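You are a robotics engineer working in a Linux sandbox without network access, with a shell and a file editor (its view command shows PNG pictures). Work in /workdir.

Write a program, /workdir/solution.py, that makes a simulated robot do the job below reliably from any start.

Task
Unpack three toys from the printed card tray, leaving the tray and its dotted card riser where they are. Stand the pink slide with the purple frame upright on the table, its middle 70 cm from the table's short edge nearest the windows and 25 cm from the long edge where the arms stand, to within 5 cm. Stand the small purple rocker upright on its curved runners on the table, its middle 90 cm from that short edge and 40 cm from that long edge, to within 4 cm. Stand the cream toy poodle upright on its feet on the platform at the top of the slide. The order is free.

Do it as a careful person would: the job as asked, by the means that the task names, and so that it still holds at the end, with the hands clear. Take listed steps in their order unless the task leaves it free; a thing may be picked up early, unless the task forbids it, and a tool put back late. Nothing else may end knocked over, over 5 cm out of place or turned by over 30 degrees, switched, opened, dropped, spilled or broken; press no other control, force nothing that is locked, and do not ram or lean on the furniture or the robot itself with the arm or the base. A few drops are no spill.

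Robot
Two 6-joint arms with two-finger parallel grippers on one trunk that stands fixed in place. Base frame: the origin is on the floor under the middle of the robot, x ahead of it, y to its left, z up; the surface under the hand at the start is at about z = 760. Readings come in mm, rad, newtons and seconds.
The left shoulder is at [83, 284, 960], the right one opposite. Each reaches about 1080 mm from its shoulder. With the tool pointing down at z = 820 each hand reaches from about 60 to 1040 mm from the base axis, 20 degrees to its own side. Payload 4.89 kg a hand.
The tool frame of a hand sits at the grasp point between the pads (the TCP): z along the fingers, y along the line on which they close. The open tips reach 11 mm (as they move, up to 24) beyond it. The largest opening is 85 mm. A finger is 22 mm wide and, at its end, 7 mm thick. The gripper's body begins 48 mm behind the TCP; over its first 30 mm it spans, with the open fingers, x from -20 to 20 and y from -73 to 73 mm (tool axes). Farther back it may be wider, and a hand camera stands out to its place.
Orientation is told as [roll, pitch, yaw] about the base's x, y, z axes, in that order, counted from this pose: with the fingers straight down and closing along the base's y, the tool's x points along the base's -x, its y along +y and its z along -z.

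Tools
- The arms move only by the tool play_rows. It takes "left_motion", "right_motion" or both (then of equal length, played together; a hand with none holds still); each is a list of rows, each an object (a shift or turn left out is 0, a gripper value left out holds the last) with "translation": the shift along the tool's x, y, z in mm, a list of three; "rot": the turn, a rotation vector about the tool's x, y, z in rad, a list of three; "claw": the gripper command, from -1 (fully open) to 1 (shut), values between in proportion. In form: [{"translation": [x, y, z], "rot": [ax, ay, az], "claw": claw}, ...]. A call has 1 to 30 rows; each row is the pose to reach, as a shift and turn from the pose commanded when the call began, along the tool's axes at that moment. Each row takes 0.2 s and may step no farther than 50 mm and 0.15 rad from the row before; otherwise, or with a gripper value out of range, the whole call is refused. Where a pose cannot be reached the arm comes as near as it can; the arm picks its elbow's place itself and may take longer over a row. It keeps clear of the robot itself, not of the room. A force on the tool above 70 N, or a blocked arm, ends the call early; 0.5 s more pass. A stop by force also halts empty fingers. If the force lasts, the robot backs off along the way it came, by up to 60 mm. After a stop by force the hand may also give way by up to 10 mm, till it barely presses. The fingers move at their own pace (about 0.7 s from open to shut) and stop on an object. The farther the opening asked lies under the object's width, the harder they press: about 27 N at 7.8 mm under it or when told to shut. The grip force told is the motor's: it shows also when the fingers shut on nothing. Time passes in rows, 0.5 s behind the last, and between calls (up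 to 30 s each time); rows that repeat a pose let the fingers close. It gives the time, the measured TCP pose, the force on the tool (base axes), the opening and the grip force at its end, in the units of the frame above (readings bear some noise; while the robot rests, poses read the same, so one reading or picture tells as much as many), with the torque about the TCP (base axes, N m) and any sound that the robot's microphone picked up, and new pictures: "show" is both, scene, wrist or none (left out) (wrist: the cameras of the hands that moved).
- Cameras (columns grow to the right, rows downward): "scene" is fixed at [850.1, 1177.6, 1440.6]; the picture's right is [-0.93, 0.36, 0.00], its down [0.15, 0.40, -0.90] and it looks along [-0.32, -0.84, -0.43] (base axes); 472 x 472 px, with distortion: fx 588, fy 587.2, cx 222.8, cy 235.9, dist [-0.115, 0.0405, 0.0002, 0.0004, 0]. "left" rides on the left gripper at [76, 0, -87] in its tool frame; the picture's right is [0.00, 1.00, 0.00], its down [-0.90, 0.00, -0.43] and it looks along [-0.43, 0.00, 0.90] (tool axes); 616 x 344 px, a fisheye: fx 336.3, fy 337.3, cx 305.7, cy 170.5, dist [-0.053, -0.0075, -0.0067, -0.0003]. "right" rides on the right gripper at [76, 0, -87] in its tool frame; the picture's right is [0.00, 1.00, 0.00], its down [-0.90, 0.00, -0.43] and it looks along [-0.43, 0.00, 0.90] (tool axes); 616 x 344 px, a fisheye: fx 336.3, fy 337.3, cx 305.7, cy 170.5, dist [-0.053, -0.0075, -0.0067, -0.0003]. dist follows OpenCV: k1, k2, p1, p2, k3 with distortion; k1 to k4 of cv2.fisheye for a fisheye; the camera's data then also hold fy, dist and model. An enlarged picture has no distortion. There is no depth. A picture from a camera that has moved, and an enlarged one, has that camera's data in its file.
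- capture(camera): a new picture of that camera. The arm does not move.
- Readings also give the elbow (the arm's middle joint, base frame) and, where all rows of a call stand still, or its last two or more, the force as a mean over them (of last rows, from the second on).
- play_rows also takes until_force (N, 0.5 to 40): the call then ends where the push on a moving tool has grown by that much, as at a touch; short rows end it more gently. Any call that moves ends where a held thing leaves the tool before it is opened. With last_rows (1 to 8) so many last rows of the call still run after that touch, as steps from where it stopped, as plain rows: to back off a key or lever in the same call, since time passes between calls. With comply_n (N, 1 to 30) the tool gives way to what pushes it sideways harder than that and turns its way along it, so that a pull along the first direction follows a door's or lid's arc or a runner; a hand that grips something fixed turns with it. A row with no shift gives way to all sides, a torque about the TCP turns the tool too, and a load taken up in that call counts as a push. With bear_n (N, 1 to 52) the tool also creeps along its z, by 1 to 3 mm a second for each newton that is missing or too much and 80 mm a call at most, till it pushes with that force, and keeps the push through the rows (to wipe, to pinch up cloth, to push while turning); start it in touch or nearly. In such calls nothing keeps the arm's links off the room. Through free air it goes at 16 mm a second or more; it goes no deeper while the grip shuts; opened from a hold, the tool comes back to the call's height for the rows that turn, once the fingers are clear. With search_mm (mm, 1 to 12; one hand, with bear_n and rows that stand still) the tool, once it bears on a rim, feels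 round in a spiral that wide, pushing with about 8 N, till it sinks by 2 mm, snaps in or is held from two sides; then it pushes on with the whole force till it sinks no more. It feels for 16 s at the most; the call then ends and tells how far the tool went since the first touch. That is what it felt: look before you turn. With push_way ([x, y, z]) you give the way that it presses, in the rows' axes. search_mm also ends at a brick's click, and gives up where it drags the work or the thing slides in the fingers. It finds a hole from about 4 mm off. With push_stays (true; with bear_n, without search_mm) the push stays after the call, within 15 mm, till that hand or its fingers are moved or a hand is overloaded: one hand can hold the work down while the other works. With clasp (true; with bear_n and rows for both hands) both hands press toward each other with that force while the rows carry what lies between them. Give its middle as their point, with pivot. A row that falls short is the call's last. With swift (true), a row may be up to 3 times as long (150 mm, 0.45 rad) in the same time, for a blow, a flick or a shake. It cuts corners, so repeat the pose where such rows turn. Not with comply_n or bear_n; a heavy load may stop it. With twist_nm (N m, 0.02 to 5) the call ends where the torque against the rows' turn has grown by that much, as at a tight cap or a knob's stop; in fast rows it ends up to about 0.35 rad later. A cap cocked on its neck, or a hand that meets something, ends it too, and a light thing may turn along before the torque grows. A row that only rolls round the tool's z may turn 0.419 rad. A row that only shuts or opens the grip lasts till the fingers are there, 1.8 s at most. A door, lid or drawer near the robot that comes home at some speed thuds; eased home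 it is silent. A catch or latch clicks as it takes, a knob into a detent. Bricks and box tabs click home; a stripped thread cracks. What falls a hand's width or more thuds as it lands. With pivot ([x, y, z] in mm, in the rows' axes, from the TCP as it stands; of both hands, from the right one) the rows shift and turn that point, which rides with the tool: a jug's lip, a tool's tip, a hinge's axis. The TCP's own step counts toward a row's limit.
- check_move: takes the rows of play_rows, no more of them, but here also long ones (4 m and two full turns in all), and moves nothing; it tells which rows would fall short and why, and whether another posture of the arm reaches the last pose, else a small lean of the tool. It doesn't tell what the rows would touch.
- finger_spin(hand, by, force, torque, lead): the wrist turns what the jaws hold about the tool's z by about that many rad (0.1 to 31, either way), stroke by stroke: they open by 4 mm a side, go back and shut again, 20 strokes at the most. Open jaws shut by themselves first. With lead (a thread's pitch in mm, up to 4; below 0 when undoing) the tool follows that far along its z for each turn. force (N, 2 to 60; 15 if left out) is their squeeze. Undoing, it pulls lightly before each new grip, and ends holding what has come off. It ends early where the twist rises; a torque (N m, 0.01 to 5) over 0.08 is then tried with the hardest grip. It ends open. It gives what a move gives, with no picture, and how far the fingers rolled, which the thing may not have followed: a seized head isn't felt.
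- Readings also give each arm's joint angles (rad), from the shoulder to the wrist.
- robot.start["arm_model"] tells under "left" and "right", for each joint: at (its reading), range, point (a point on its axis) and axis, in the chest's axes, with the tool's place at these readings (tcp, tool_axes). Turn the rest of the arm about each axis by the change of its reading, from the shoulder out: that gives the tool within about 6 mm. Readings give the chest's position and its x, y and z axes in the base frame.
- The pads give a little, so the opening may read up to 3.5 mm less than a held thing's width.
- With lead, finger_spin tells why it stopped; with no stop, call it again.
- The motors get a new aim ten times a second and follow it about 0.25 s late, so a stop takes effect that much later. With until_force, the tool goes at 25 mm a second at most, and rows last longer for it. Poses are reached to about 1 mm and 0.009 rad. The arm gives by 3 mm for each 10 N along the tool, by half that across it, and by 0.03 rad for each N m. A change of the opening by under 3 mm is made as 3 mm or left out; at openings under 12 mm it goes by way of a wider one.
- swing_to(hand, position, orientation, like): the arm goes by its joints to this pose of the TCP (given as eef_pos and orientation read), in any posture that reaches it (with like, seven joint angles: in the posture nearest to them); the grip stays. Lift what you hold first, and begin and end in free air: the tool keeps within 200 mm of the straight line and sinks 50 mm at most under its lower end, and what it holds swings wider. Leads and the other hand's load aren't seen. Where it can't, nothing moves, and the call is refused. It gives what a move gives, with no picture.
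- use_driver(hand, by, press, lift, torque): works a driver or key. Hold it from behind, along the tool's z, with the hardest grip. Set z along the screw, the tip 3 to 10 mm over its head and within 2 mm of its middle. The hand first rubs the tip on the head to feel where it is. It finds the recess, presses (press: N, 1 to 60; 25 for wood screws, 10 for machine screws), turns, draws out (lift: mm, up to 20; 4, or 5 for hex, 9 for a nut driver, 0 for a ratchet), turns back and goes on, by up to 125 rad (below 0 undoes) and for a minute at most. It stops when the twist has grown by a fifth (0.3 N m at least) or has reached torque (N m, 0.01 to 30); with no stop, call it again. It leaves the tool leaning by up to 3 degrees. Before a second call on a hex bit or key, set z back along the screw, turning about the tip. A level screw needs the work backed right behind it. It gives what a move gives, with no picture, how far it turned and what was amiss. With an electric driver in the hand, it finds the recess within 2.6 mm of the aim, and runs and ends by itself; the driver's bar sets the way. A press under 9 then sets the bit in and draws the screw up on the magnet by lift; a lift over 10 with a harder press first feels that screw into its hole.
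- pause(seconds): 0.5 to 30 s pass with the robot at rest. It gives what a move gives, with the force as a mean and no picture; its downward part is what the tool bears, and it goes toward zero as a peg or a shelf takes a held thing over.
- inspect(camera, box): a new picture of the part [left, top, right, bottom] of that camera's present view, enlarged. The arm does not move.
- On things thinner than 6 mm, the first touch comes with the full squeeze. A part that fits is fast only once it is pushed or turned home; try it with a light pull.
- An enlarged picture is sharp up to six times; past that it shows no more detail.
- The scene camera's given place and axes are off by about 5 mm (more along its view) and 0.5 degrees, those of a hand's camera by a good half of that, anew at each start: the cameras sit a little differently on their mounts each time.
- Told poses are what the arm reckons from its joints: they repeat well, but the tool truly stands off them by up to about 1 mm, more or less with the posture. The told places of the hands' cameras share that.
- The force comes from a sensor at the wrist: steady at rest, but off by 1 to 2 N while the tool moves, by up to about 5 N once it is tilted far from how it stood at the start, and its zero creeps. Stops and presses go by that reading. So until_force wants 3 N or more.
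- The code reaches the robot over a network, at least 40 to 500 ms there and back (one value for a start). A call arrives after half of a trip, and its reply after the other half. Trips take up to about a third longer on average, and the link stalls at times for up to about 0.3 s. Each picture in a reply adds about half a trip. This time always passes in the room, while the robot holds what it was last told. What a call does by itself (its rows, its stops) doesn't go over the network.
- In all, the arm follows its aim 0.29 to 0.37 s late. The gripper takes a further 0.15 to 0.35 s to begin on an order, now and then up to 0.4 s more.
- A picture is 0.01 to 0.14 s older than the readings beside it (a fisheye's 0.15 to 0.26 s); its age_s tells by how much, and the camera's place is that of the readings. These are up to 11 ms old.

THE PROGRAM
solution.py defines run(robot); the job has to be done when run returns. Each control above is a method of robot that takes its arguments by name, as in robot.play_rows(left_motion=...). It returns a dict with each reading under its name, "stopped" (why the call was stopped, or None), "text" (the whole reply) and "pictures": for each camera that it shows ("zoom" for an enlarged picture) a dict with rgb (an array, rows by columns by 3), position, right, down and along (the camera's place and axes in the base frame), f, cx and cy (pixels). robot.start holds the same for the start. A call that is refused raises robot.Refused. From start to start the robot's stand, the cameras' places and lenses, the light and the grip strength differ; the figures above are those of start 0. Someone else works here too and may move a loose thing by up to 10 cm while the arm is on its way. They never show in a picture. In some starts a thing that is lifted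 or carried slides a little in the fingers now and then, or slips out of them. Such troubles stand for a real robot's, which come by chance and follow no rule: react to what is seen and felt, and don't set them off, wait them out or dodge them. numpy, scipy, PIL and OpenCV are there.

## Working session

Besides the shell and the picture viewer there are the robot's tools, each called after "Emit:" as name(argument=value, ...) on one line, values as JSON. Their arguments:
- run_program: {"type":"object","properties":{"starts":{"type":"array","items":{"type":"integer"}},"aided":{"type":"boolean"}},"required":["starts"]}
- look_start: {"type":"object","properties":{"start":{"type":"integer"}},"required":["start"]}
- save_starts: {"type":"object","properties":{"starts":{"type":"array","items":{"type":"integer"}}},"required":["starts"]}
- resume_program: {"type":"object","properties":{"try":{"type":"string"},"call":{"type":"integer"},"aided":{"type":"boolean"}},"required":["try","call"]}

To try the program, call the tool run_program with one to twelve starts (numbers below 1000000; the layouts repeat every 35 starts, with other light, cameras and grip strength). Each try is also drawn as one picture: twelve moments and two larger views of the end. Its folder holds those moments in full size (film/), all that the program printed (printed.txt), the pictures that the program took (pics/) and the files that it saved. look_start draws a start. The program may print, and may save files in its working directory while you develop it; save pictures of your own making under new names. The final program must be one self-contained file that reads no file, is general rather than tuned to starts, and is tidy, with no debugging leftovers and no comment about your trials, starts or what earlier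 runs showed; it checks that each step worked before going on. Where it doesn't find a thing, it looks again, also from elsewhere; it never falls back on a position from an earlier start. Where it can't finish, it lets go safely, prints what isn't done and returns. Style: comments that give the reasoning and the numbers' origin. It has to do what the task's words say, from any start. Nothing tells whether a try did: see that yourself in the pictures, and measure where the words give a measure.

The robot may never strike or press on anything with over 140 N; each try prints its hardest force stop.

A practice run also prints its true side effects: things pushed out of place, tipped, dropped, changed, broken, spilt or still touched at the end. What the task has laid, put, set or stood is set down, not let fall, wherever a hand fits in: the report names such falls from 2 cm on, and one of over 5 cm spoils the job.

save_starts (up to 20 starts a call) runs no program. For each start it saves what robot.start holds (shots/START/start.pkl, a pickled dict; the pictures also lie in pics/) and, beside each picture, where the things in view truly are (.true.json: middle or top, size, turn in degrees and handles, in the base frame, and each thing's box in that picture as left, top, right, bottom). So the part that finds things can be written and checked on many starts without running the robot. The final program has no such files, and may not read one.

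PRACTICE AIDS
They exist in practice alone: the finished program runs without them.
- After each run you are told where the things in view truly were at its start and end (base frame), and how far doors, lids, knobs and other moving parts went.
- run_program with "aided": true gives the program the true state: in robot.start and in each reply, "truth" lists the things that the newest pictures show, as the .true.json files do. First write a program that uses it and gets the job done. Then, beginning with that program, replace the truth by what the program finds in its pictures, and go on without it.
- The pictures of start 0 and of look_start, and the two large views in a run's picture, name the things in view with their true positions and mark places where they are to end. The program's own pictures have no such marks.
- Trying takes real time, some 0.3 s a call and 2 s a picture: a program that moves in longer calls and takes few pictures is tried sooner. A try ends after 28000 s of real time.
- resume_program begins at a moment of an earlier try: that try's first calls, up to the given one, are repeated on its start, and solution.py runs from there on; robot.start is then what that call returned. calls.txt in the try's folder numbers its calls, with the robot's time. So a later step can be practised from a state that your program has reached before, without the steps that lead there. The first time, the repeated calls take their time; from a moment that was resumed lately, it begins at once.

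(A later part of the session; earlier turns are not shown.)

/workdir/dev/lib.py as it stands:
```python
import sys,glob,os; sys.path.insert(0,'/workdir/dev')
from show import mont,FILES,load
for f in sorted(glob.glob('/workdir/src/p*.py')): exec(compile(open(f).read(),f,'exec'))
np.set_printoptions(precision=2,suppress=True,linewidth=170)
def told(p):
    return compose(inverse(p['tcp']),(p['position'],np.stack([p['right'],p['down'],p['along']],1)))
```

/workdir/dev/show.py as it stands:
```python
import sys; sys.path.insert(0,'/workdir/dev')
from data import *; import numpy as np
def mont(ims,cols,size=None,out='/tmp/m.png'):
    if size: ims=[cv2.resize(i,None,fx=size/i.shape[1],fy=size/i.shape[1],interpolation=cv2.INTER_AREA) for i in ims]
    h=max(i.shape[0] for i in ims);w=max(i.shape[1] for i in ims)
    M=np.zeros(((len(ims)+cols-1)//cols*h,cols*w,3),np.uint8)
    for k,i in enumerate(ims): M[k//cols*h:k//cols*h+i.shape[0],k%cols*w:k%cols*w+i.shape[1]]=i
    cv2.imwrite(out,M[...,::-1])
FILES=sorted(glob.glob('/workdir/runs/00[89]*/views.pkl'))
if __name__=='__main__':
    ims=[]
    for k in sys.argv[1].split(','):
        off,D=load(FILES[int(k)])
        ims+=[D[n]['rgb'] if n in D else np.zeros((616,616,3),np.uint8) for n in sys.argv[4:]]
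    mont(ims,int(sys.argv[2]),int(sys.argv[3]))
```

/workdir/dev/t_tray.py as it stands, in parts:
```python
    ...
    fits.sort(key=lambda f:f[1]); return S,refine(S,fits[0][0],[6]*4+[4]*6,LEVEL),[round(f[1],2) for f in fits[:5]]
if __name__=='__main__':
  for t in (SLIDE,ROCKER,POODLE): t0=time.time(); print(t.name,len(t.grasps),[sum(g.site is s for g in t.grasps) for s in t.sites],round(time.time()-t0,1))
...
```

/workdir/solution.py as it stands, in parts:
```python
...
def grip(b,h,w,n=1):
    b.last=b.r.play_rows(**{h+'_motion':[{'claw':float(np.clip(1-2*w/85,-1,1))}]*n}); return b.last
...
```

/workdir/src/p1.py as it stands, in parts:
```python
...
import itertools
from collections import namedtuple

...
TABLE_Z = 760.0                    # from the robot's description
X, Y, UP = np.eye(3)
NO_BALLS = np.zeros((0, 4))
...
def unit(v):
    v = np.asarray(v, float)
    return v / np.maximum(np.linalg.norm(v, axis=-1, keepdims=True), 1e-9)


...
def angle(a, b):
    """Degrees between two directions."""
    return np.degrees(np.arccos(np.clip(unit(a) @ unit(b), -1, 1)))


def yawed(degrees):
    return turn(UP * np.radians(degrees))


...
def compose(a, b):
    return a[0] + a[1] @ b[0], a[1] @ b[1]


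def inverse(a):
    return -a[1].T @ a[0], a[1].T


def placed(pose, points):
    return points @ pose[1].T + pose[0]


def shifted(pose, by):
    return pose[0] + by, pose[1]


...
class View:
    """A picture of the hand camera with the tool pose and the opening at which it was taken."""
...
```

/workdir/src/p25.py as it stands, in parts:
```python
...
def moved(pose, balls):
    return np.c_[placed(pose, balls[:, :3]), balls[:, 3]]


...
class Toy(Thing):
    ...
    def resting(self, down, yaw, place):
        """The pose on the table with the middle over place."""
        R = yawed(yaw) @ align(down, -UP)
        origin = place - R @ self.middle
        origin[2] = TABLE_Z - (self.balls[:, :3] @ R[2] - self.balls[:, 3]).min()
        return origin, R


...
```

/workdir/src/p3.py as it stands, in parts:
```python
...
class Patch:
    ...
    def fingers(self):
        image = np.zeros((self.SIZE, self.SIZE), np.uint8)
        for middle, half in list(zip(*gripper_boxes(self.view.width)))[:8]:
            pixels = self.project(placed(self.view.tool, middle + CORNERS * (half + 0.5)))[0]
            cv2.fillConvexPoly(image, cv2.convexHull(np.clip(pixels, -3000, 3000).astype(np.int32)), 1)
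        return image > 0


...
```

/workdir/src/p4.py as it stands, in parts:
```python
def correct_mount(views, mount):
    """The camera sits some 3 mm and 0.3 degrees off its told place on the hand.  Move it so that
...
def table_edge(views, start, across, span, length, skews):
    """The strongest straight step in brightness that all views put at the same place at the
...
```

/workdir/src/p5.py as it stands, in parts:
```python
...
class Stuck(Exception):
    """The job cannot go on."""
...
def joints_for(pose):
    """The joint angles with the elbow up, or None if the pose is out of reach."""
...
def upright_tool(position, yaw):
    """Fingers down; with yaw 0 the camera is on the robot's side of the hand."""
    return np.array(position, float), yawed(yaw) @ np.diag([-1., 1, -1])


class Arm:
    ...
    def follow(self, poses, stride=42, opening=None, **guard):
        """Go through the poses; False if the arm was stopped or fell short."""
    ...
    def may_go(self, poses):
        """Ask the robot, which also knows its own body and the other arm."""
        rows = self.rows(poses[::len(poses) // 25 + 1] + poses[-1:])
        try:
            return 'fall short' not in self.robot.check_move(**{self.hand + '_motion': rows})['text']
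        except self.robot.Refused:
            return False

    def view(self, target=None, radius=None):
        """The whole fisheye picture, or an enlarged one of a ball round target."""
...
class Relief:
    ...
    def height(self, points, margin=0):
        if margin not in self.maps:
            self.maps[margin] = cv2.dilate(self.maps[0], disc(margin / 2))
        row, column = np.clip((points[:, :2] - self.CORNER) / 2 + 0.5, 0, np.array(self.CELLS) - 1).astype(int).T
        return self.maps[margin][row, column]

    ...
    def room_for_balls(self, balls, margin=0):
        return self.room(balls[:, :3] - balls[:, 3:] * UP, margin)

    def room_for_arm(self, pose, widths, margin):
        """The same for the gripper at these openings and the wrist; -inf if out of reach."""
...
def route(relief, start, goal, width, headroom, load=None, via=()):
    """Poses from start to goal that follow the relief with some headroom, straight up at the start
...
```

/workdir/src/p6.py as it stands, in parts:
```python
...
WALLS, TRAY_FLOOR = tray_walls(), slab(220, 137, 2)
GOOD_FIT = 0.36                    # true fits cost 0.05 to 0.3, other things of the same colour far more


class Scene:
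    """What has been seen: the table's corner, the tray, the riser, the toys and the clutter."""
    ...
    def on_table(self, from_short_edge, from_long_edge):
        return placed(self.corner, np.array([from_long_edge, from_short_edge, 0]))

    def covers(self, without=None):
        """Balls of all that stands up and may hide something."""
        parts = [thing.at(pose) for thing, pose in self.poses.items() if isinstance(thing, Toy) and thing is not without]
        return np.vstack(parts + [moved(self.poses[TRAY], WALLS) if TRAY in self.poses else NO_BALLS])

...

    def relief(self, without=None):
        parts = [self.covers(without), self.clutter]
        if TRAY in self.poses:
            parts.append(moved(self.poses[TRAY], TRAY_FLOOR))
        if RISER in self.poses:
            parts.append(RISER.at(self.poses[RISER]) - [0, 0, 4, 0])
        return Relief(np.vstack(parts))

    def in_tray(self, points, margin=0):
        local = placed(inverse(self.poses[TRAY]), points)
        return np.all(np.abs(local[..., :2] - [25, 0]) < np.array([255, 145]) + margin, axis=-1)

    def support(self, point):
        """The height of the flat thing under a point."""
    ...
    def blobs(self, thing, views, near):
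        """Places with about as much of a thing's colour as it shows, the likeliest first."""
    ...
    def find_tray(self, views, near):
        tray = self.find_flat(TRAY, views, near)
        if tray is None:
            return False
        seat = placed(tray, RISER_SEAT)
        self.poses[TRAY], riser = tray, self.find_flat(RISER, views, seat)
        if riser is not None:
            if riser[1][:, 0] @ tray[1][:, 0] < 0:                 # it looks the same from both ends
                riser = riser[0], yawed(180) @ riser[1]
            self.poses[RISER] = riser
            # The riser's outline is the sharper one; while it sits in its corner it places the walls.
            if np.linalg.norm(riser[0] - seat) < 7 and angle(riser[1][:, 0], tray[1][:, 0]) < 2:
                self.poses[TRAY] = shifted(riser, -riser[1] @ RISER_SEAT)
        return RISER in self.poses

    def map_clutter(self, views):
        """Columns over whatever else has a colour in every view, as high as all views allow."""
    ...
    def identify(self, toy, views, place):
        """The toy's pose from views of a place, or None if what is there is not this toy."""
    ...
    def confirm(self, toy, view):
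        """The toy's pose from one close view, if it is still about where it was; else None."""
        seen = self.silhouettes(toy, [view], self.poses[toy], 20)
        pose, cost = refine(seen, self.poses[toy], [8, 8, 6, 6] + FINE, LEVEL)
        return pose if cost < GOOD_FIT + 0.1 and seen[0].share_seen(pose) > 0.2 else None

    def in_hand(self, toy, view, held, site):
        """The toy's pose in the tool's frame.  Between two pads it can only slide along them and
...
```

View /workdir/start0/pics/000_scene.png

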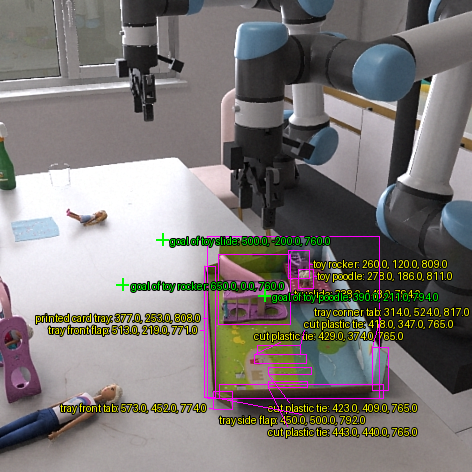

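```bash
cd /workdir; cat > src/p7.py <<'EOF'


# ---------------------------------------------------------------- planning a move

def backed(tool, by=50):
    """The pose from which the fingers come in straight, and to which they draw back."""
    return shifted(tool, -by * tool[1][:, 2])


class Planner:
    """How to take one toy and where to set it down, in the scene as it stands.  Costs are on the
    scale of the grasps': 1 is as bad as the fingers pointing 40 degrees off their best way."""

    def __init__(self, scene, toy, goals):
        self.scene, self.toy, self.goals, self.relief = scene, toy, goals, scene.relief(without=toy)

    def tightness(self, pose, grasp):
        """The cost of how little room the hand has round the toy in this pose; inf for none."""
        tool, site = compose(pose, grasp.tool), grasp.site
        if tool[1][2, 2] > -0.4:                                   # the hand's body would be in the table
            return np.inf
        cost = np.inf
        for margin, price in ((2, 1), (4, 0.5), (8, 0)):
            room = min(self.relief.room_for_arm(backed(tool, by), (site.opening, site.width), margin) for by in (0, 25, 50))
            if room < 2:
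                break
            cost = min(cost, price + max(1 - room / 8, 0))
        return cost

    def in_sight(self, pose, grasp, mount):
        """Whether the camera can see the toy before the fingers come in."""
        eye = compose(backed(compose(pose, grasp.tool)), mount)[0]
        return self.relief.room(np.linspace(eye, placed(pose, self.toy.middle), 80)[:-6]) > 0

    def crowding(self, place):
        """The cost of how near other things stand to the toy in this place."""
        rooms = [self.relief.room_for_balls(self.toy.at(place), margin) for margin in (8, 30, 60)]
        return np.inf if rooms[0] < -3 else 0.3 * sum(room < -3 for room in rooms)

    def free_spots(self):
        """The two nearest spots of bare table that are well inside it and on no other toy's goal."""
        here, reach = self.scene.middle(self.toy), self.toy.radius + 70
        around = np.array([yawed(a) @ X * r for a in range(0, 360, 8) for r in np.linspace(0, reach, 10)])
        spots = [self.scene.on_table(a, b) for a in range(500, 1300, 50) for b in range(200, 451, 50)]
        spots = [spot for spot in spots if self.relief.height(spot + around, 14).max() == TABLE_Z
                 and all(np.linalg.norm(spot - self.scene.goal(other)) > other.radius + reach
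                         for other in GOALS if other is not self.toy)]
        goal = self.scene.goal(self.toy if self.toy in GOALS else SLIDE)
        return sorted(spots, key=lambda spot: 1.5 * np.linalg.norm(spot - here) + np.linalg.norm(spot - goal))[:2]

    def stages(self):
        """Groups of places, with the number of moves that would then be left: first the goal, then
        rests on the open table, from which a new grip leads on."""
        yield 0, self.goals
        spots = self.free_spots()
        for left in sorted({moves for _, moves in self.toy.rests}):
            yield left, [self.toy.resting(down, yaw, spot) for down, moves in self.toy.rests if moves == left
                         for spot in spots for yaw in range(0, 360, 20)]

    def placings(self, tool, grasp, places):
        """(cost, place) for the places in which a toy so held can be set down, best first."""
        found, q = [], joints_for(tool)
        for place in places:
            cost = self.tightness(place, grasp)
            if cost < np.inf:
                travel = 0 if q is None else np.abs(joints_for(compose(place, grasp.tool)) - q).max()
                found.append((cost + self.crowding(place) + 0.4 * travel, place))
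        return sorted((f for f in found if f[0] < np.inf), key=lambda f: f[0])

    def options(self, pose, places, price):
        """(cost, grasp, place) for the better ways from a pose to one of the places, best first."""
        found = []
        for grasp in sorted(self.toy.grasps, key=price):
            if len(found) >= 30 or found and price(grasp) > min(f[0] for f in found) + 0.5:
                break
            cost = price(grasp) + self.tightness(pose, grasp)
            if cost < np.inf:
                placings = self.placings(compose(pose, grasp.tool), grasp, places)
                found += [(cost + more, grasp, place) for more, place in placings[:12:2]]
        return sorted(found, key=lambda f: f[0])

    def moves(self, mount, misses):
        """(grasp, place) in the order in which they are to be tried.  misses: how often each site
        has failed already."""
        pose = self.scene.poses[self.toy]

        def price(grasp):
            return grasp.cost + 0.7 * misses[id(grasp.site)]

        for left, places in self.stages():
            options = [o for o in self.options(pose, places, price) if self.in_sight(pose, o[1], mount)][:10]
            if left == 1 and self.goals:                           # the next move has to be possible too
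                options = [(cost + min((o[0] for o in self.options(place, self.goals[::2], price)), default=20), grasp, place)
                           for cost, grasp, place in options]
            yield from (option[1:] for option in sorted(options, key=lambda o: o[0]))

    def way(self, tool, grasp, place):
        """The way with the toy in hand, to hover over the place.  It stays low, and it leaves the
        tray over the low front flap, so that a toy that slips falls little and stays on the table."""
        toy, scene, held, via = self.toy, self.scene, inverse(grasp.tool), []
        middle = placed(compose(tool, held), toy.middle)
        if scene.in_tray(middle, toy.radius):
            a, b, _ = placed(inverse(scene.poses[TRAY]), middle)
            if b > -145 - toy.radius and abs(a) < 215:
                via = [tool[0] + scene.poses[TRAY][1] @ [np.clip(a, -100, 100) - a, out - b, 0]
                       for out in (0, -160 - toy.radius) if out < b - 30]
        hover = shifted(compose(place, grasp.tool), toy.headroom * UP)
        return route(self.relief, tool, hover, grasp.site.width, toy.headroom, moved(held, toy.balls), via)
EOF
python3 - <<'EOF'
import re
p='/workdir/src/p6.py'; s=open(p).read()
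s=s.replace('''GOOD_FIT = 0.36                    # true fits cost 0.05 to 0.3, other things of the same colour far more
''','''GOOD_FIT = 0.42                    # true fits cost 0.05 to 0.4, other things of the same colour more
# From the task: mm from the short edge and from the long edge, and the tolerance.
GOALS = {SLIDE: (700, 250, 50), ROCKER: (900, 400, 40)}
''')
s=s.replace('''    def covers(self, without=None):''','''    def goal(self, toy):
        return self.on_table(*GOALS[toy][:2])

    def middle(self, thing):
        return placed(self.poses[thing], thing.middle)

    def find_corner(self, views):
        """The arms stand at a long edge, with the windows to their right.  The short edge is square
        to the long one, which is seen over a greater length and so gives the direction."""
        long_edge = table_edge(views, np.array([0, -550, TABLE_Z]), X, (100, 500), 400, np.arange(-8, 8.1, 0.5))
        if long_edge is None:
            return False
        point, inward = long_edge
        along = np.cross(UP, inward)
        short_edge = table_edge(views, point + 130 * inward, along, (-600, -150), 180, [0])
        if short_edge is None:
            return False
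        self.corner = short_edge[0] - 130 * inward, np.stack([inward, along, UP], axis=1)
        return True

    def covers(self, without=None):''')
s=s.replace("np.linalg.norm(riser[0] - seat) < 7 and","np.linalg.norm(riser[0] - seat) < 11 and")
open(p,'w').write(s)
EOF
cat > dev/t_plan.py <<'EOF'
from lib import *
import time, collections
def lying(c,H,yaw):
    R=yawed(yaw); R=np.stack([R[:,0],-UP,R[:,1]],1); return np.array(c,float)-R[:,2]*H/2,R
def scene(off):
    off=np.array(off,float); sc=Scene(); sc.corner=(off+[250,-900,760],np.eye(3))
    sc.poses[TRAY]=(off+[377,253,760],yawed(72)); sc.poses[RISER]=(off+[256,153,760],yawed(72))
    sc.poses[SLIDE]=lying(off+[388,148,794],138,72); sc.poses[ROCKER]=lying(off+[260,120,809],45,72)
    sc.poses[POODLE]=(off+[278,186,792],yawed(100)); return sc
MOUNT=(np.array([76.,0,-87]),np.array([[0,1,0],[-.902,0,-.4316],[-.4316,0,.902]]).T)
def goals(sc,toy):
    if toy in GOALS: return [toy.resting(-UP,y,sc.goal(toy)) for y in range(0,360,15)]
    return [compose(sc.poses[SLIDE],(PLATFORM,yawed(y))) for y in (0,180)]
def desc(toy,g): return 'site%d c%.2f z%s x%s'%([id(s) for s in toy.sites].index(id(g.site)),g.cost,g.tool[1][:,2].round(2),g.tool[1][:,0].round(1))
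def yaw(R): return round(np.degrees(np.arctan2(R[1,0],R[0,0])))
if __name__=='__main__':
  for off in ([0,0,0],[100,-50,0]):
    sc=scene(off)
    for toy in (SLIDE,ROCKER,ROCKER,POODLE):
        t0=time.time(); pl=Planner(sc,toy,goals(sc,toy))
        for g,place in pl.moves(MOUNT,collections.Counter()):
            tool=compose(sc.poses[toy],g.tool); w=pl.way(tool,g,place)
            wi=route(sc.relief(),upright_tool(tool[0]+[0,-50,250],-90),backed(tool),g.site.opening,40)
            print(toy.name,desc(toy,g),'tight',pl.tightness(sc.poses[toy],g),pl.tightness(place,g),'to',place[0].round(),yaw(place[1]),place[1][2].round(1),'q',joints_for(tool),joints_for(compose(place,g.tool)),w and len(w),wi and len(wi),'%.1fs'%(time.time()-t0))
            if w and wi: break
        print('  clear',[int((lambda b:(b[:,2]-b[:,3]).min()-760)(toy.at(compose(p,inverse(g.tool))))) for p in w])
        sc.poses[toy]=place
EOF
cd dev && python3 t_plan.py
```

```text
slide site0 c0.00 z[ 0.    0.87 -0.5 ] x[-0.   0.5  0.9] tight 0 0 to [ 500. -200.  760.] 45 [0. 0. 1.] q [1.03 0.76 1.51 2.4  2.08 1.31] [-0.05  0.74  1.54  1.37  0.95  0.42] 35 20 1.1s
  clear [47, 57, 61, 61, 61, 61, 61, 61, 41, 42, 42, 42, 41, 41, 41, 41, 40, 40, 40, 40, 40, 40, 40, 40, 40, 41, 41, 41, 41, 41, 41, 41, 41, 41, 40]
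rocker site0 c0.00 z[0. 1. 0.] x[-1.  0.  0.] tight 0.375 0.2750000000000057 to [614.  33. 778.] 40 [ 0. -1.  0.] q [ 0.97  0.45  1.91  2.36  1.57 -0.29] [ 0.52  0.75  1.47  2.22  1.57 -0.18] 19 49 4.0s
  clear [56, 76, 76, 75, 55, 35, 31, 31, 40, 40, 40, 40, 28, 25, 22, 19, 19, 19, 15]
rocker site1 c0.71 z[ 0.    0.77 -0.64] x[-0.   0.6  0.8] tight 0.04568540709408353 0 to [650.   0. 760.] 60 [0. 0. 1.] q [0.78 0.87 1.38 2.19 2.27 1.68] [0.23 1.07 0.85 1.21 1.02 0.55] 23 14 0.7s
  clear [19, 18, 18, 18, 17, 17, 16, 16, 16, 15, 15, 14, 15, 15, 15, 15, 15, 16, 16, 16, 16, 16, 15]
poodle site0 c0.40 z[ 0. -0. -1.] x[ 0.  1. -0.] tight 0 0.25 to [ 543. -157.  847.] 45 [0. 0. 1.] q [1.02 0.56 1.69 2.25 1.57 0.84] [0.25 0.29 1.93 2.23 1.57 1.04] 26 31 0.9s
  clear [47, 47, 47, 41, 41, 32, 32, 32, 36, 36, 33, 41, 49, 57, 65, 69, 99, 101, 131, 147, 147, 153, 153, 153, 143, 102]
slide site0 c0.00 z[ 0.    0.87 -0.5 ] x[-0.   0.5  0.9] tight 0 0 to [ 600. -250.  760.] 30 [0. 0. 1.] q [0.87 0.77 1.52 2.5  2.05 1.13] [-0.19  0.84  1.36  1.35  0.86  0.52] 34 20 0.7s
  clear [47, 57, 61, 61, 61, 61, 61, 61, 41, 42, 41, 41, 41, 41, 40, 40, 40, 40, 40, 40, 40, 40, 40, 40, 40, 41, 41, 41, 41, 41, 41, 41, 41, 40]
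rocker site0 c0.00 z[0. 1. 0.] x[-1.  0.  0.] tight 0.375 0.2750000000000057 to [719. -11. 778.] 60 [ 0. -1.  0.] q [ 0.77  0.45  1.91  2.36  1.57 -0.49] [ 0.4   0.86  1.26  2.12  1.57 -0.65] 16 48 3.5s
  clear [56, 76, 76, 75, 55, 35, 31, 31, 40, 40, 40, 40, 28, 20, 19, 15]
rocker site1 c0.71 z[ 0.    0.77 -0.64] x[-0.   0.6  0.8] tight 0.04568540709408353 0 to [750. -50. 760.] 30 [0. 0. 1.] q [0.62 0.88 1.51 2.72 2.2  1.03] [0.08 1.02 1.01 1.56 0.81 0.93] 26 19 0.6s
  clear [17, 17, 17, 17, 17, 17, 16, 16, 16, 16, 16, 15, 15, 15, 15, 15, 15, 15, 15, 15, 16, 16, 16, 16, 16, 15]
poodle site0 c0.40 z[ 0. -0. -1.] x[ 0.  1. -0.] tight 0 0.25 to [ 653. -220.  847.] 30 [0. 0. 1.] q [0.84 0.55 1.71 2.26 1.57 0.67] [0.11 0.45 1.71 2.15 1.57 1.16] 26 31 0.8s
  clear [47, 47, 47, 41, 41, 32, 32, 32, 36, 36, 33, 39, 46, 52, 58, 64, 70, 72, 101, 131, 153, 153, 153, 153, 143, 102]
```

```bash
cd /workdir; cat > src/p8.py <<'EOF'


# ---------------------------------------------------------------- the job

TOYS = (SLIDE, ROCKER, POODLE)     # the slide frees the way to the others, and carries the poodle
# Wide views as (eye, where it looks): the table's corner twice, the goals twice, the tray.
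SURVEY = [((400, -480, 1280), (400, -480)), ((620, -620, 1230), (520, -680)), ((520, -150, 1250), (720, -150)),
          ((420, 50, 1250), (560, 200)), ((380, 130, 1280), (380, 130))]
ELSEWHERE = [np.array(shift) for shift in ((0, 0, 0), (-50, 60, -40), (40, -80, -60))]
# Turns of the hand for close views; the camera's tilt makes them views from different sides.
ROUNDS = [(-90, 0, 90, -45, 45, -135), (-135, -45, 45, 135, 0, -90), (-110, -20, 70, 20, -160, 160)]


def apart(toy, a, b):
    """How far a toy's middle has gone between two poses."""
    return np.linalg.norm(placed(a, toy.middle) - placed(b, toy.middle))


class Job:
    def __init__(self, robot):
        self.robot, self.arm, self.scene = robot, Arm(robot, 'right'), Scene()
        self.misses = Counter()                                    # failed holds, by site
        self.last_seen, self.unconfirmed, self.holding = {}, {}, None

    # ---- looking

    def go(self, goal, opening=85):
        """Take the empty hand to a pose, well above all that is known."""
        way = route(self.scene.relief(), self.arm.pose, goal, max(opening, self.arm.width), 50)
        if way is None or not self.arm.may_go(way):
            return False
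        return self.arm.follow(way[:1]) and self.arm.follow(way[1:], opening=opening)

    def wide_views(self, stations, shift):
        views = []
        for eye, target in stations:
            along = unit(np.array([*target, TABLE_Z]) - eye)
            right = unit(np.cross(X, along))
            camera = eye + shift, np.stack([right, np.cross(along, right), along], axis=1)
            if self.go(compose(camera, inverse(self.arm.mount))):
                views.append(self.arm.view())
        return views

    def close_views(self, place, radius, yaws, count=3, distance=330):
        views, (eye, axes) = [], self.arm.mount
        for yaw in yaws:
            R = upright_tool(place, yaw)[1]
            if len(views) < count and self.go((place - R @ (eye + distance * axes[:, 2]), R)):
                views.append(self.arm.view(place, radius))
        return views

    def park_left_arm(self):
        """One hand does the job; the other waits high up and out to its side."""
        left, park = Arm(self.robot, 'left'), upright_tool((250, 800, 1150), 70)
        if not left.follow([shifted(left.pose, max(park[0][2] - left.pose[0][2], 0) * UP), park]):
            print('The left arm did not get fully out of the way.')
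        self.arm.reading = left.reading

    def survey(self):
        scene, arm, views = self.scene, self.arm, []
        for shift in ELSEWHERE:
            views = self.wide_views(SURVEY, shift)
            if len(views) < 4:
                continue
            table = np.median(np.vstack([v.picture['rgb'][100:200, 200:420].reshape(-1, 3) for v in views[:3]]), axis=0)
            scene.white = table / table[1]
            if scene.find_corner(views[:2]) and scene.find_tray(views[-2:], views[-1].eye):
                break
        else:
            raise Stuck("the table's corner or the tray was not found")
        toys_end = placed(scene.poses[TRAY], np.array([-100, 15, 30]))
        close = self.close_views(toys_end, 190, (-100, -35, 30, 95, -135, 0, 60), 4, 370)
        arm.mount = correct_mount(close, arm.mount)
        views = [View(v.picture, v.tool, v.width, arm.mount) for v in views + close]
        views, close = views[:-len(close)], views[-len(close):]
        scene.find_corner(views[:2])
        scene.find_tray([views[-1], *close[:2]], scene.poses[TRAY][0])
        for toy in TOYS:
            self.last_seen[toy] = toys_end
            for place in scene.blobs(toy, views[-2:], toys_end)[:3]:
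                pose = scene.identify(toy, close, place)
                if pose is not None:
                    scene.poses[toy], self.last_seen[toy] = pose, placed(pose, toy.middle)
                    break
            else:
                self.locate(toy)
        scene.map_clutter(views)

    def examine(self, toy, place, yaws):
        views = self.close_views(place, toy.spread + 45, yaws)
        pose = self.scene.identify(toy, views, place)
        if pose is not None:
            self.scene.poses[toy], self.last_seen[toy] = pose, placed(pose, toy.middle)
        return pose is not None

    def locate(self, toy):
        """Look where the toy should be; failing that, look round from above and try what has its colour."""
        scene, near = self.scene, self.last_seen[toy]
        if self.examine(toy, near, ROUNDS[0]):
            return True
        x, y = np.clip(near[:2], (330, -600), (560, 250))          # where the camera can look straight down
        for shift, yaws in zip(ELSEWHERE, ROUNDS[1:] + ROUNDS[:1]):
            stations = [((x, y - 80, 1230), near[:2]), ((x - 30, y + 40, 1250), near[:2])]
            views = self.wide_views(stations + (SURVEY if shift.any() else []), shift)
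            if any(self.examine(toy, place, yaws) for place in scene.blobs(toy, views, near)[:3]):
                return True
        scene.poses.pop(toy, None)
        return False

    def look_round(self, moved_toy):
        """A toy is not where it was left: whatever else is near may have been moved with it."""
        scene = self.scene
        if scene.in_tray(scene.middle(moved_toy), 100):
            x, y, _ = scene.middle(TRAY)
            for shift in ELSEWHERE:
                views = self.wide_views([((x + 40, y - 200, 1250), (x + 40, y - 50)), ((x, y - 120, 1280), (x, y - 120))], shift)
                if scene.find_tray(views, scene.middle(TRAY)):
                    break
        for toy in TOYS:
            if toy is not moved_toy and np.linalg.norm(self.last_seen[toy] - scene.middle(moved_toy)) < 300:
                self.locate(toy)

    # ---- judging

    def in_place(self, toy):
        """Whether the toy, as last seen, stands as the task asks, with 12 mm of the tolerance left
        for what the cameras get wrong."""
        scene = self.scene
        if toy not in scene.poses or toy is POODLE and not self.in_place(SLIDE):
            return False
        origin, R = scene.poses[toy]
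        if toy is POODLE:
            off = placed(inverse(scene.poses[SLIDE]), origin) - PLATFORM
            return angle(R[:, 2], UP) < 15 and np.all(np.abs(off) < (20, 18, 8))
        return (angle(R[:, 2], UP) < 20 and abs(origin[2] - TABLE_Z) < 8
                and np.linalg.norm((scene.middle(toy) - scene.goal(toy))[:2]) < GOALS[toy][2] - 12)

    def goals(self, toy):
        """The poses in which the toy may end.  The poodle faces along the slide, so that the
        fingers that hold its nose and tail stay out from between the plates."""
        if toy is not POODLE:
            return [toy.resting(-UP, yaw, self.scene.goal(toy)) for yaw in range(0, 360, 15)]
        return [compose(self.scene.poses[SLIDE], (PLATFORM, yawed(yaw))) for yaw in (0, 180) if self.in_place(SLIDE)]

    def poodle_hinders(self):
        """Whether the poodle is on a slide that has yet to be moved, or on the slide's goal."""
        scene, poodle = self.scene, self.last_seen[POODLE]
        if self.in_place(SLIDE) or scene.in_tray(poodle):
            return False
        return (np.linalg.norm(poodle - scene.goal(SLIDE)) < 130
                or poodle[2] > TABLE_Z + 45 and np.linalg.norm(poodle - self.last_seen[SLIDE]) < 230)

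    # ---- handling

    def move(self, toy):
        """One pick and one set-down, to the goal or a stage nearer to it; False if there is no way."""
        scene, arm = self.scene, self.arm
        planner, relief = Planner(scene, toy, self.goals(toy)), scene.relief()
        for grasp, place in planner.moves(arm.mount, self.misses):
            tool, opening = compose(scene.poses[toy], grasp.tool), grasp.site.opening
            way_in, way_on = route(relief, arm.pose, backed(tool), opening, 40), planner.way(tool, grasp, place)
            if way_in and way_on and arm.may_go([*way_in, tool]) and arm.may_go([tool, *way_on]):
                if arm.follow(way_in, 30, opening) and self.pick(toy, grasp):
                    self.carry(planner, grasp, place, way_on)
                return True
        return False

    def pick(self, toy, grasp):
        scene, arm, site = self.scene, self.arm, grasp.site
        pose, start = scene.poses[toy], arm.pose
        # Someone may have moved it meanwhile.  Where a second look from above has shown that
        # nobody did, it was the close view that was poor.
        if toy not in self.unconfirmed or apart(toy, self.unconfirmed.pop(toy), pose) > 4:
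            seen = scene.confirm(toy, arm.view(scene.middle(toy), toy.radius + 30))
            if seen is None or apart(toy, seen, pose) > 7 or angle(seen[1] @ site.closing, pose[1] @ site.closing) > 10:
                self.unconfirmed[toy] = pose
                return False
        if arm.follow([compose(pose, grasp.tool)], 5, until_force=6):
            arm.grip(0)
            if abs(arm.width - site.width) < 4.5:                  # the pads give by up to 3.5 mm
                self.holding = site
                return True
            arm.grip(site.opening)
        self.misses[id(site)] += 1
        arm.follow([start], 15)
        return False

    def carry(self, planner, grasp, place, way):
        """Go in short legs, and see after each how the toy sits in the fingers."""
        scene, arm, toy, site = self.scene, self.arm, planner.toy, grasp.site
        for _ in range(20):
            leg, way = way[:8], way[8:]
            went = arm.follow(leg, 20)
            held = inverse(grasp.tool)
            scene.poses[toy] = compose(arm.pose, held)
            if not went or arm.width < site.width / 4:
                break
            seen = scene.in_hand(toy, arm.view() if toy is SLIDE else arm.view(scene.middle(toy), toy.radius + 35), held, site)
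            if seen is not held:
                grasp = grasp._replace(tool=inverse(seen))
                place, way = self.replan(planner, grasp)
            elif not way and toy is POODLE and place[0][2] > TABLE_Z + 50:
                place, way = self.check_platform(planner, grasp, place)
            if not way:
                break
        if arm.width < site.width / 4:
            self.misses[id(site)] += 0.5
            self.holding = None
            self.last_seen[toy] = np.r_[scene.middle(toy)[:2], scene.support(scene.middle(toy)) + 20]
            del scene.poses[toy]
        else:
            self.set_down(toy, grasp)

    def replan(self, planner, grasp):
        """A place and a way for a toy that has shifted in the fingers; none if no rest suits this hold."""
        arm, toy = self.arm, planner.toy
        down = -compose(arm.pose, inverse(grasp.tool))[1][2]
        as_it_hangs = [toy.resting(down, yaw, spot) for spot in planner.free_spots() for yaw in range(0, 360, 20)]
        for _, places in [*planner.stages(), (None, as_it_hangs)]:
            for _, place in planner.placings(arm.pose, grasp, places)[:4]:
                way = planner.way(arm.pose, grasp, place)
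                if way and arm.may_go(way):
                    return place, way
        return None, []

    def check_platform(self, planner, grasp, place):
        """Before the poodle goes in between the plates, see that they are still there."""
        scene = self.scene
        seen = scene.confirm(SLIDE, self.arm.view())
        if seen is not None and np.linalg.norm(placed(seen, PLATFORM) - place[0]) < 7:
            return place, []
        # The slide may now be anywhere within 10 cm: keep over all of that, and stand the poodle aside.
        anywhere = [*scene.middle(SLIDE)[:2], TABLE_Z + 138 - 200, 200]
        planner.goals, planner.relief = [], scene.relief(POODLE, anywhere)
        return self.replan(planner, grasp)

    def set_down(self, toy, grasp):
        """Lower the toy till it bears on what is under it, and only then open."""
        scene, arm, held = self.scene, self.arm, inverse(grasp.tool)
        drop = scene.relief(toy).room_for_balls(toy.at(compose(arm.pose, held)))
        self.let_go(drop + 12)
        scene.poses[toy] = compose(backed(arm.pose, -50), held)
        self.last_seen[toy] = scene.middle(toy)

    def let_go(self, depth):
        """Rows of 1.5 mm keep the push at the touch near 10 N, in spite of the arm's lag."""
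        arm = self.arm
        arm.follow([shifted(arm.pose, -depth * UP)], 1.5, until_force=4)
        arm.grip(min(max(self.holding.opening, arm.width + 14), 85))
        self.holding = None
        arm.follow([backed(arm.pose)], 12)

    def bring(self, toy):
        """Look and move in turn till the toy is seen in place; True if nothing had to be done."""
        for attempt in range(7):
            before = self.last_seen[toy]
            if not self.locate(toy):
                return False
            if np.linalg.norm(self.last_seen[toy] - before) > 15:
                self.look_round(toy)
            if self.in_place(toy):
                return attempt == 0
            if toy is SLIDE and self.poodle_hinders() or toy is POODLE and not (self.in_place(SLIDE) or self.poodle_hinders()):
                return False
            if not self.move(toy):
                return False
        return False

    def work(self):
        self.park_left_arm()
        self.survey()
        # The last round only looks: it finds all three in place after the last touch.
        for _ in range(4):
            if all([self.bring(toy) for toy in TOYS]):
                return

    def leave(self):
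        """Set down what the hand still holds, and go up out of the way."""
        if self.holding:
            self.let_go(self.arm.pose[0][2] - TABLE_Z)
        self.arm.follow([shifted(self.arm.pose, max(TABLE_Z + 300 - self.arm.pose[0][2], 0) * UP)])


def run(robot):
    job = Job(robot)
    for step in (job.work, job.leave):
        try:
            step()
        except (Stuck, robot.Refused) as trouble:
            print('Stopped:', trouble)
    undone = [toy.name for toy in TOYS if not job.in_place(toy)]
    print('Not in place: ' + ', '.join(undone) if undone else 'All three toys stand where they should.')
EOF
python3 - <<'EOF'
p='/workdir/src/p1.py'; s=open(p).read()
s=s.replace("from collections import namedtuple","from collections import Counter, namedtuple")
open(p,'w').write(s)
p='/workdir/src/p6.py'; s=open(p).read()
s=s.replace('''    def relief(self, without=None):
        parts = [self.covers(without), self.clutter]''','''    def relief(self, without=None, extra=NO_BALLS):
        parts = [self.covers(without), self.clutter, extra]''')
open(p,'w').write(s)
EOF
cat > dev/hooks.py <<'EOF'


# ======================= DEV ONLY =======================
import pickle, time, traceback
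LOG, VIEWS, TRUTH, CLOCK = [], [], {}, [0]
HT = {'slide': 138, 'rocker': 45, 'poodle': 38}
np.set_printoptions(precision=1, suppress=True, linewidth=200)
def log(*a): LOG.append('%6.1f ' % CLOCK[0] + ' '.join(str(x) for x in a))
def yaw_of(R): return round(np.degrees(np.arctan2(R[1, 0], R[0, 0])))
def versus(toy, pose):
    if pose is None: return 'NONE'
    c = placed(pose, UP * HT[toy.name] / 2); o = '%s y%d t%d' % (c.round().astype(int), yaw_of(pose[1]), angle(pose[1][:, 2], UP))
    t = TRUTH.get('toy ' + toy.name)
    if t: o += ' | err %s y%+d t%d/%d' % ((c - t['centre']).round().astype(int), (yaw_of(pose[1]) - t['yaw'] + 90) % 180 - 90, angle(pose[1][:, 2], UP), t['tilt'])
    return o
class Spy:
    def __init__(s, robot): s.r, s.start, s.Refused, s.n = robot, robot.start, robot.Refused, 0
    def __getattr__(s, name):
        def call(**k):
            r = getattr(s.r, name)(**k); s.n += 1
            CLOCK[0] = r.get('clock', CLOCK[0])
            for t in r.get('truth') or []: TRUTH[t['name']] = t
            if r.get('stopped'): log('   #%d stop:' % s.n, r['stopped'][:60], 'F', r.get('right_wrist_force'), 'at', r.get('right_eef_pos'))
            if name == 'check_move' and 'fall short' in r['text']: log('   check:', r['text'][r['text'].find('fall short'):][:110].replace('\n', ' '))
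            if name == 'play_rows':
                for l in r['text'].split('\n'):
                    if 'reach' in l or 'sound' in l.lower() or 'heard' in l: log('   #%d' % s.n, l[:130])
            return r
        return call
COST = [0]
def wrap(cls, name, after):
    f = getattr(cls, name)
    def g(self, *a, **k):
        t0 = time.process_time(); r = f(self, *a, **k); after(self, r, time.process_time() - t0, *a); return r
    setattr(cls, name, g)
def keep(arm, v, dt, *a):
    v.no = len(VIEWS); p = dict(v.picture); p['rgb'] = cv2.imencode('.png', p['rgb'])[1]
    VIEWS.append(dict(picture=p, tool=v.tool, width=v.width, mount=arm.mount, clock=CLOCK[0],
                      truth={n: t for n, t in TRUTH.items() if n.startswith(('toy', 'dotted', 'printed'))}))
CALLS = []
def note(kind, sc, toy, views, *extra):
    CALLS.append(dict(kind=kind, toy=toy.name, views=[getattr(v, 'no', None) for v in views], poses={t.name: p for t, p in sc.poses.items()}, white=sc.white, extra=extra))
    return '@%d' % (len(CALLS) - 1)
_refine = refine
def refine(*a, **k):
    r = _refine(*a, **k); COST[0] = r[1]; return r
def site_no(toy, site): return [id(s) for s in toy.sites].index(id(site))
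wrap(Arm, 'view', keep)
wrap(Arm, 'grip', lambda s, r, dt, w: log('  grip', w, '->', s.width, s.reading['right_grip_force'], 'z', s.pose[0][2]))
wrap(Scene, 'identify', lambda s, r, dt, toy, views, place: log(' identify', note('identify', s, toy, views, place), toy.name, len(views), 'c%.2f' % COST[0], versus(toy, r) if r is not None else 'NONE at %s' % place))
wrap(Scene, 'confirm', lambda s, r, dt, toy, view: log(' confirm', note('confirm', s, toy, [view]), toy.name, 'c%.2f' % COST[0], versus(toy, r)))
wrap(Scene, 'in_hand', lambda s, r, dt, toy, view, held, site: log('  in_hand', note('in_hand', s, toy, [view], held, site_no(toy, site)), 'same' if r is held else 'CHANGED', 'w', view.width, versus(toy, compose(view.tool, r))))
wrap(Scene, 'find_corner', lambda s, r, dt, *a: log('corner', r and (s.corner[0], round(np.degrees(np.arctan2(s.corner[1][1, 0], s.corner[1][0, 0])), 1))))
wrap(Scene, 'find_tray', lambda s, r, dt, *a: log('tray', r, [(s.poses[t][0][:2], yaw_of(s.poses[t][1]), TRUTH.get(n, {}).get('centre')) for t, n in ((TRAY, 'printed card tray'), (RISER, 'dotted card riser')) if t in s.poses]))
wrap(Job, 'pick', lambda s, r, dt, toy, g: log('PICK', toy.name, 'site', site_no(toy, g.site), 'z', (g.tool[1][:, 2] * 10).round(), 'x', (g.tool[1][:, 0] * 10).round(), 'c%.1f' % g.cost, r))
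wrap(Job, 'move', lambda s, r, dt, toy: r or log('NO MOVE', toy.name))
wrap(Job, 'replan', lambda s, r, dt, pl, g: log('  replan', versus(pl.toy, r[0]).split('|')[0]))
wrap(Job, 'set_down', lambda s, r, dt, toy, g: log('SET', toy.name, versus(toy, s.scene.poses[toy]).split('|')[0]))
wrap(Job, 'go', lambda s, r, dt, goal, *a: r or log('   no go', goal[0], yaw_of(-goal[1])))
_run, _init, JOB = run, Job.__init__, []
def init(s, robot): _init(s, robot); JOB.append(s)
Job.__init__ = init
def run(robot):
    try: _run(Spy(robot))
    except Exception: log(traceback.format_exc()); print(traceback.format_exc()[-700:])
    log('end cpu %.0f' % time.process_time())
    open('log.txt', 'w').write('\n'.join(LOG) + '\n')
    pickle.dump(dict(views=VIEWS, calls=CALLS, clutter=JOB[0].scene.clutter), open('rec.pkl', 'wb'))
EOF
cat > build.sh <<'EOF'
#!/bin/bash
# build.sh [dev [extra files]]
cd /workdir; cat $(ls src/p*.py | LC_ALL=C sort) > solution.py
if [ "$1" = dev ]; then shift; cat dev/hooks.py "$@" >> solution.py; fi
python3 -c "import solution" && wc -l solution.py
EOF
chmod +x build.sh; ls src/p*.py | LC_ALL=C sort; ./build.sh dev
```

```text
src/p1.py
src/p2.py
src/p25.py
src/p3.py
src/p4.py
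src/p5.py
src/p6.py
src/p7.py
src/p8.py
1493 solution.py
```

Emit:
run_program(starts=[0], aided=true)

```text
start 0: the program ran to its end; ended at 919 s after 507 calls; force stops 0; side effects: puppy tipped; puppy was dropped, not set down; picture: runs/011_start0/film.png
truly, at the start (base frame, mm): toy rocker middle [260.0, 120.0, 809.0], turned 72.0 degrees; marble table centre top [680.0, 110.0, 760.0], turned 90.0 degrees; toy slide middle [388.0, 148.0, 794.0], turned 72.0 degrees; marble table window end top [600.0, -430.0, 760.0], turned 90.0 degrees; toy poodle middle [278.0, 186.0, 811.0], turned -80.0 degrees; slide platform top [390.0, 211.0, 794.0], turned 72.0 degrees; cut plastic tie middle [429.0, 374.0, 765.0], turned 90.0 degrees; cut plastic tie middle [418.0, 347.0, 765.0], turned 90.0 degrees; cut plastic tie middle [423.0, 409.0, 765.0], turned 90.0 degrees; tray side flap middle [450.0, 500.0, 792.0], turned to 41.0 degrees (shut 0.0, open 85.0); cut plastic tie middle [443.0, 440.0, 765.0], turned 90.0 degrees; tray front tab middle [573.0, 452.0, 774.0], turned to 38.0 degrees (shut 0.0, open 85.0); tray front flap middle [513.0, 219.0, 771.0], turned to 14.0 degrees (shut 0.0, open 85.0); cut plastic tie middle [349.0, 420.0, 765.0], turned 90.0 degrees; printed card tray middle [377.0, 253.0, 808.0], turned 72.0 degrees; tray corner tab middle [314.0, 524.0, 817.0], turned to 30.0 degrees (shut 0.0, open 85.0)
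truly, at the end (base frame, mm): toy rocker middle [644.0, -4.0, 783.0], turned 60.0 degrees; marble table centre top [680.0, 110.0, 760.0], turned 90.0 degrees; toy slide middle [492.0, -205.0, 829.0], turned 45.0 degrees; marble table window end top [600.0, -430.0, 760.0], turned 90.0 degrees; toy poodle middle [672.0, -146.0, 770.0], turned 28.0 degrees; slide platform top [535.0, -163.0, 847.0], turned 45.0 degrees; blue dress doll left arm middle [659.0, -384.0, 769.0], turned to -18.9 degrees (shut 0.0, open 170.0); blue dress doll left leg middle [697.0, -392.0, 784.0], turned to 37.0 degrees (shut 0.0, open 90.0); blue dress doll left hair lock end middle [663.0, -380.0, 763.0], turned to -0.0 degrees (shut 0.0, open 130.0); blue dress doll left hair lock middle [643.0, -386.0, 762.0], turned to 0.0 degrees (shut 0.0, open 80.0); blue dress doll head middle [623.0, -400.0, 774.0], turned to 0.9 degrees (shut 0.0, open 50.0); blue dress doll middle [660.0, -400.0, 773.0], turned 90.0 degrees; blue dress doll right leg middle [696.0, -408.0, 785.0], turned to 39.0 degrees (shut 0.0, open 90.0); wicker basket middle [420.0, 990.0, 810.0], turned 90.0 degrees; tray corner tab middle [314.0, 524.0, 817.0], turned to 30.0 degrees (shut 0.0, open 85.0); tray front flap middle [513.0, 219.0, 771.0], turned to 14.0 degrees (shut 0.0, open 85.0)
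truly, parts that move: tray side flap turns from 0 (shut) to 85 (open) degrees: 41 at the start, 41 to 41.1 on the way, 41.1 at the end; tray front tab turns from 0 (shut) to 85 (open) degrees: 38 at the start, 38 to 38 on the way, 38 at the end; tray front flap turns from 0 (shut) to 85 (open) degrees: 14 at the start, 14 to 14 on the way, 14 at the end; tray corner tab turns from 0 (shut) to 85 (open) degrees: 30 at the start, 30 to 30 on the way, 30 at the end; blue dress doll head turns from 0 (shut) to 50 (open) degrees: 0.9 at the start, 0.9 to 0.9 on the way, 0.9 at the end; surface spray bottle trigger turns from 0 (shut) to 20 (open) degrees: -0 at the start, -0 to -0 on the way, -0 at the end; blue dress doll right leg turns from 0 (shut) to 90 (open) degrees: 39 at the start, 39 to 39 on the way, 39 at the end; blue dress doll right hair lock end turns from 0 (shut) to 130 (open) degrees: 0 at the start, 0 to 0 on the way, 0 at the end
Not in place: poodle
```

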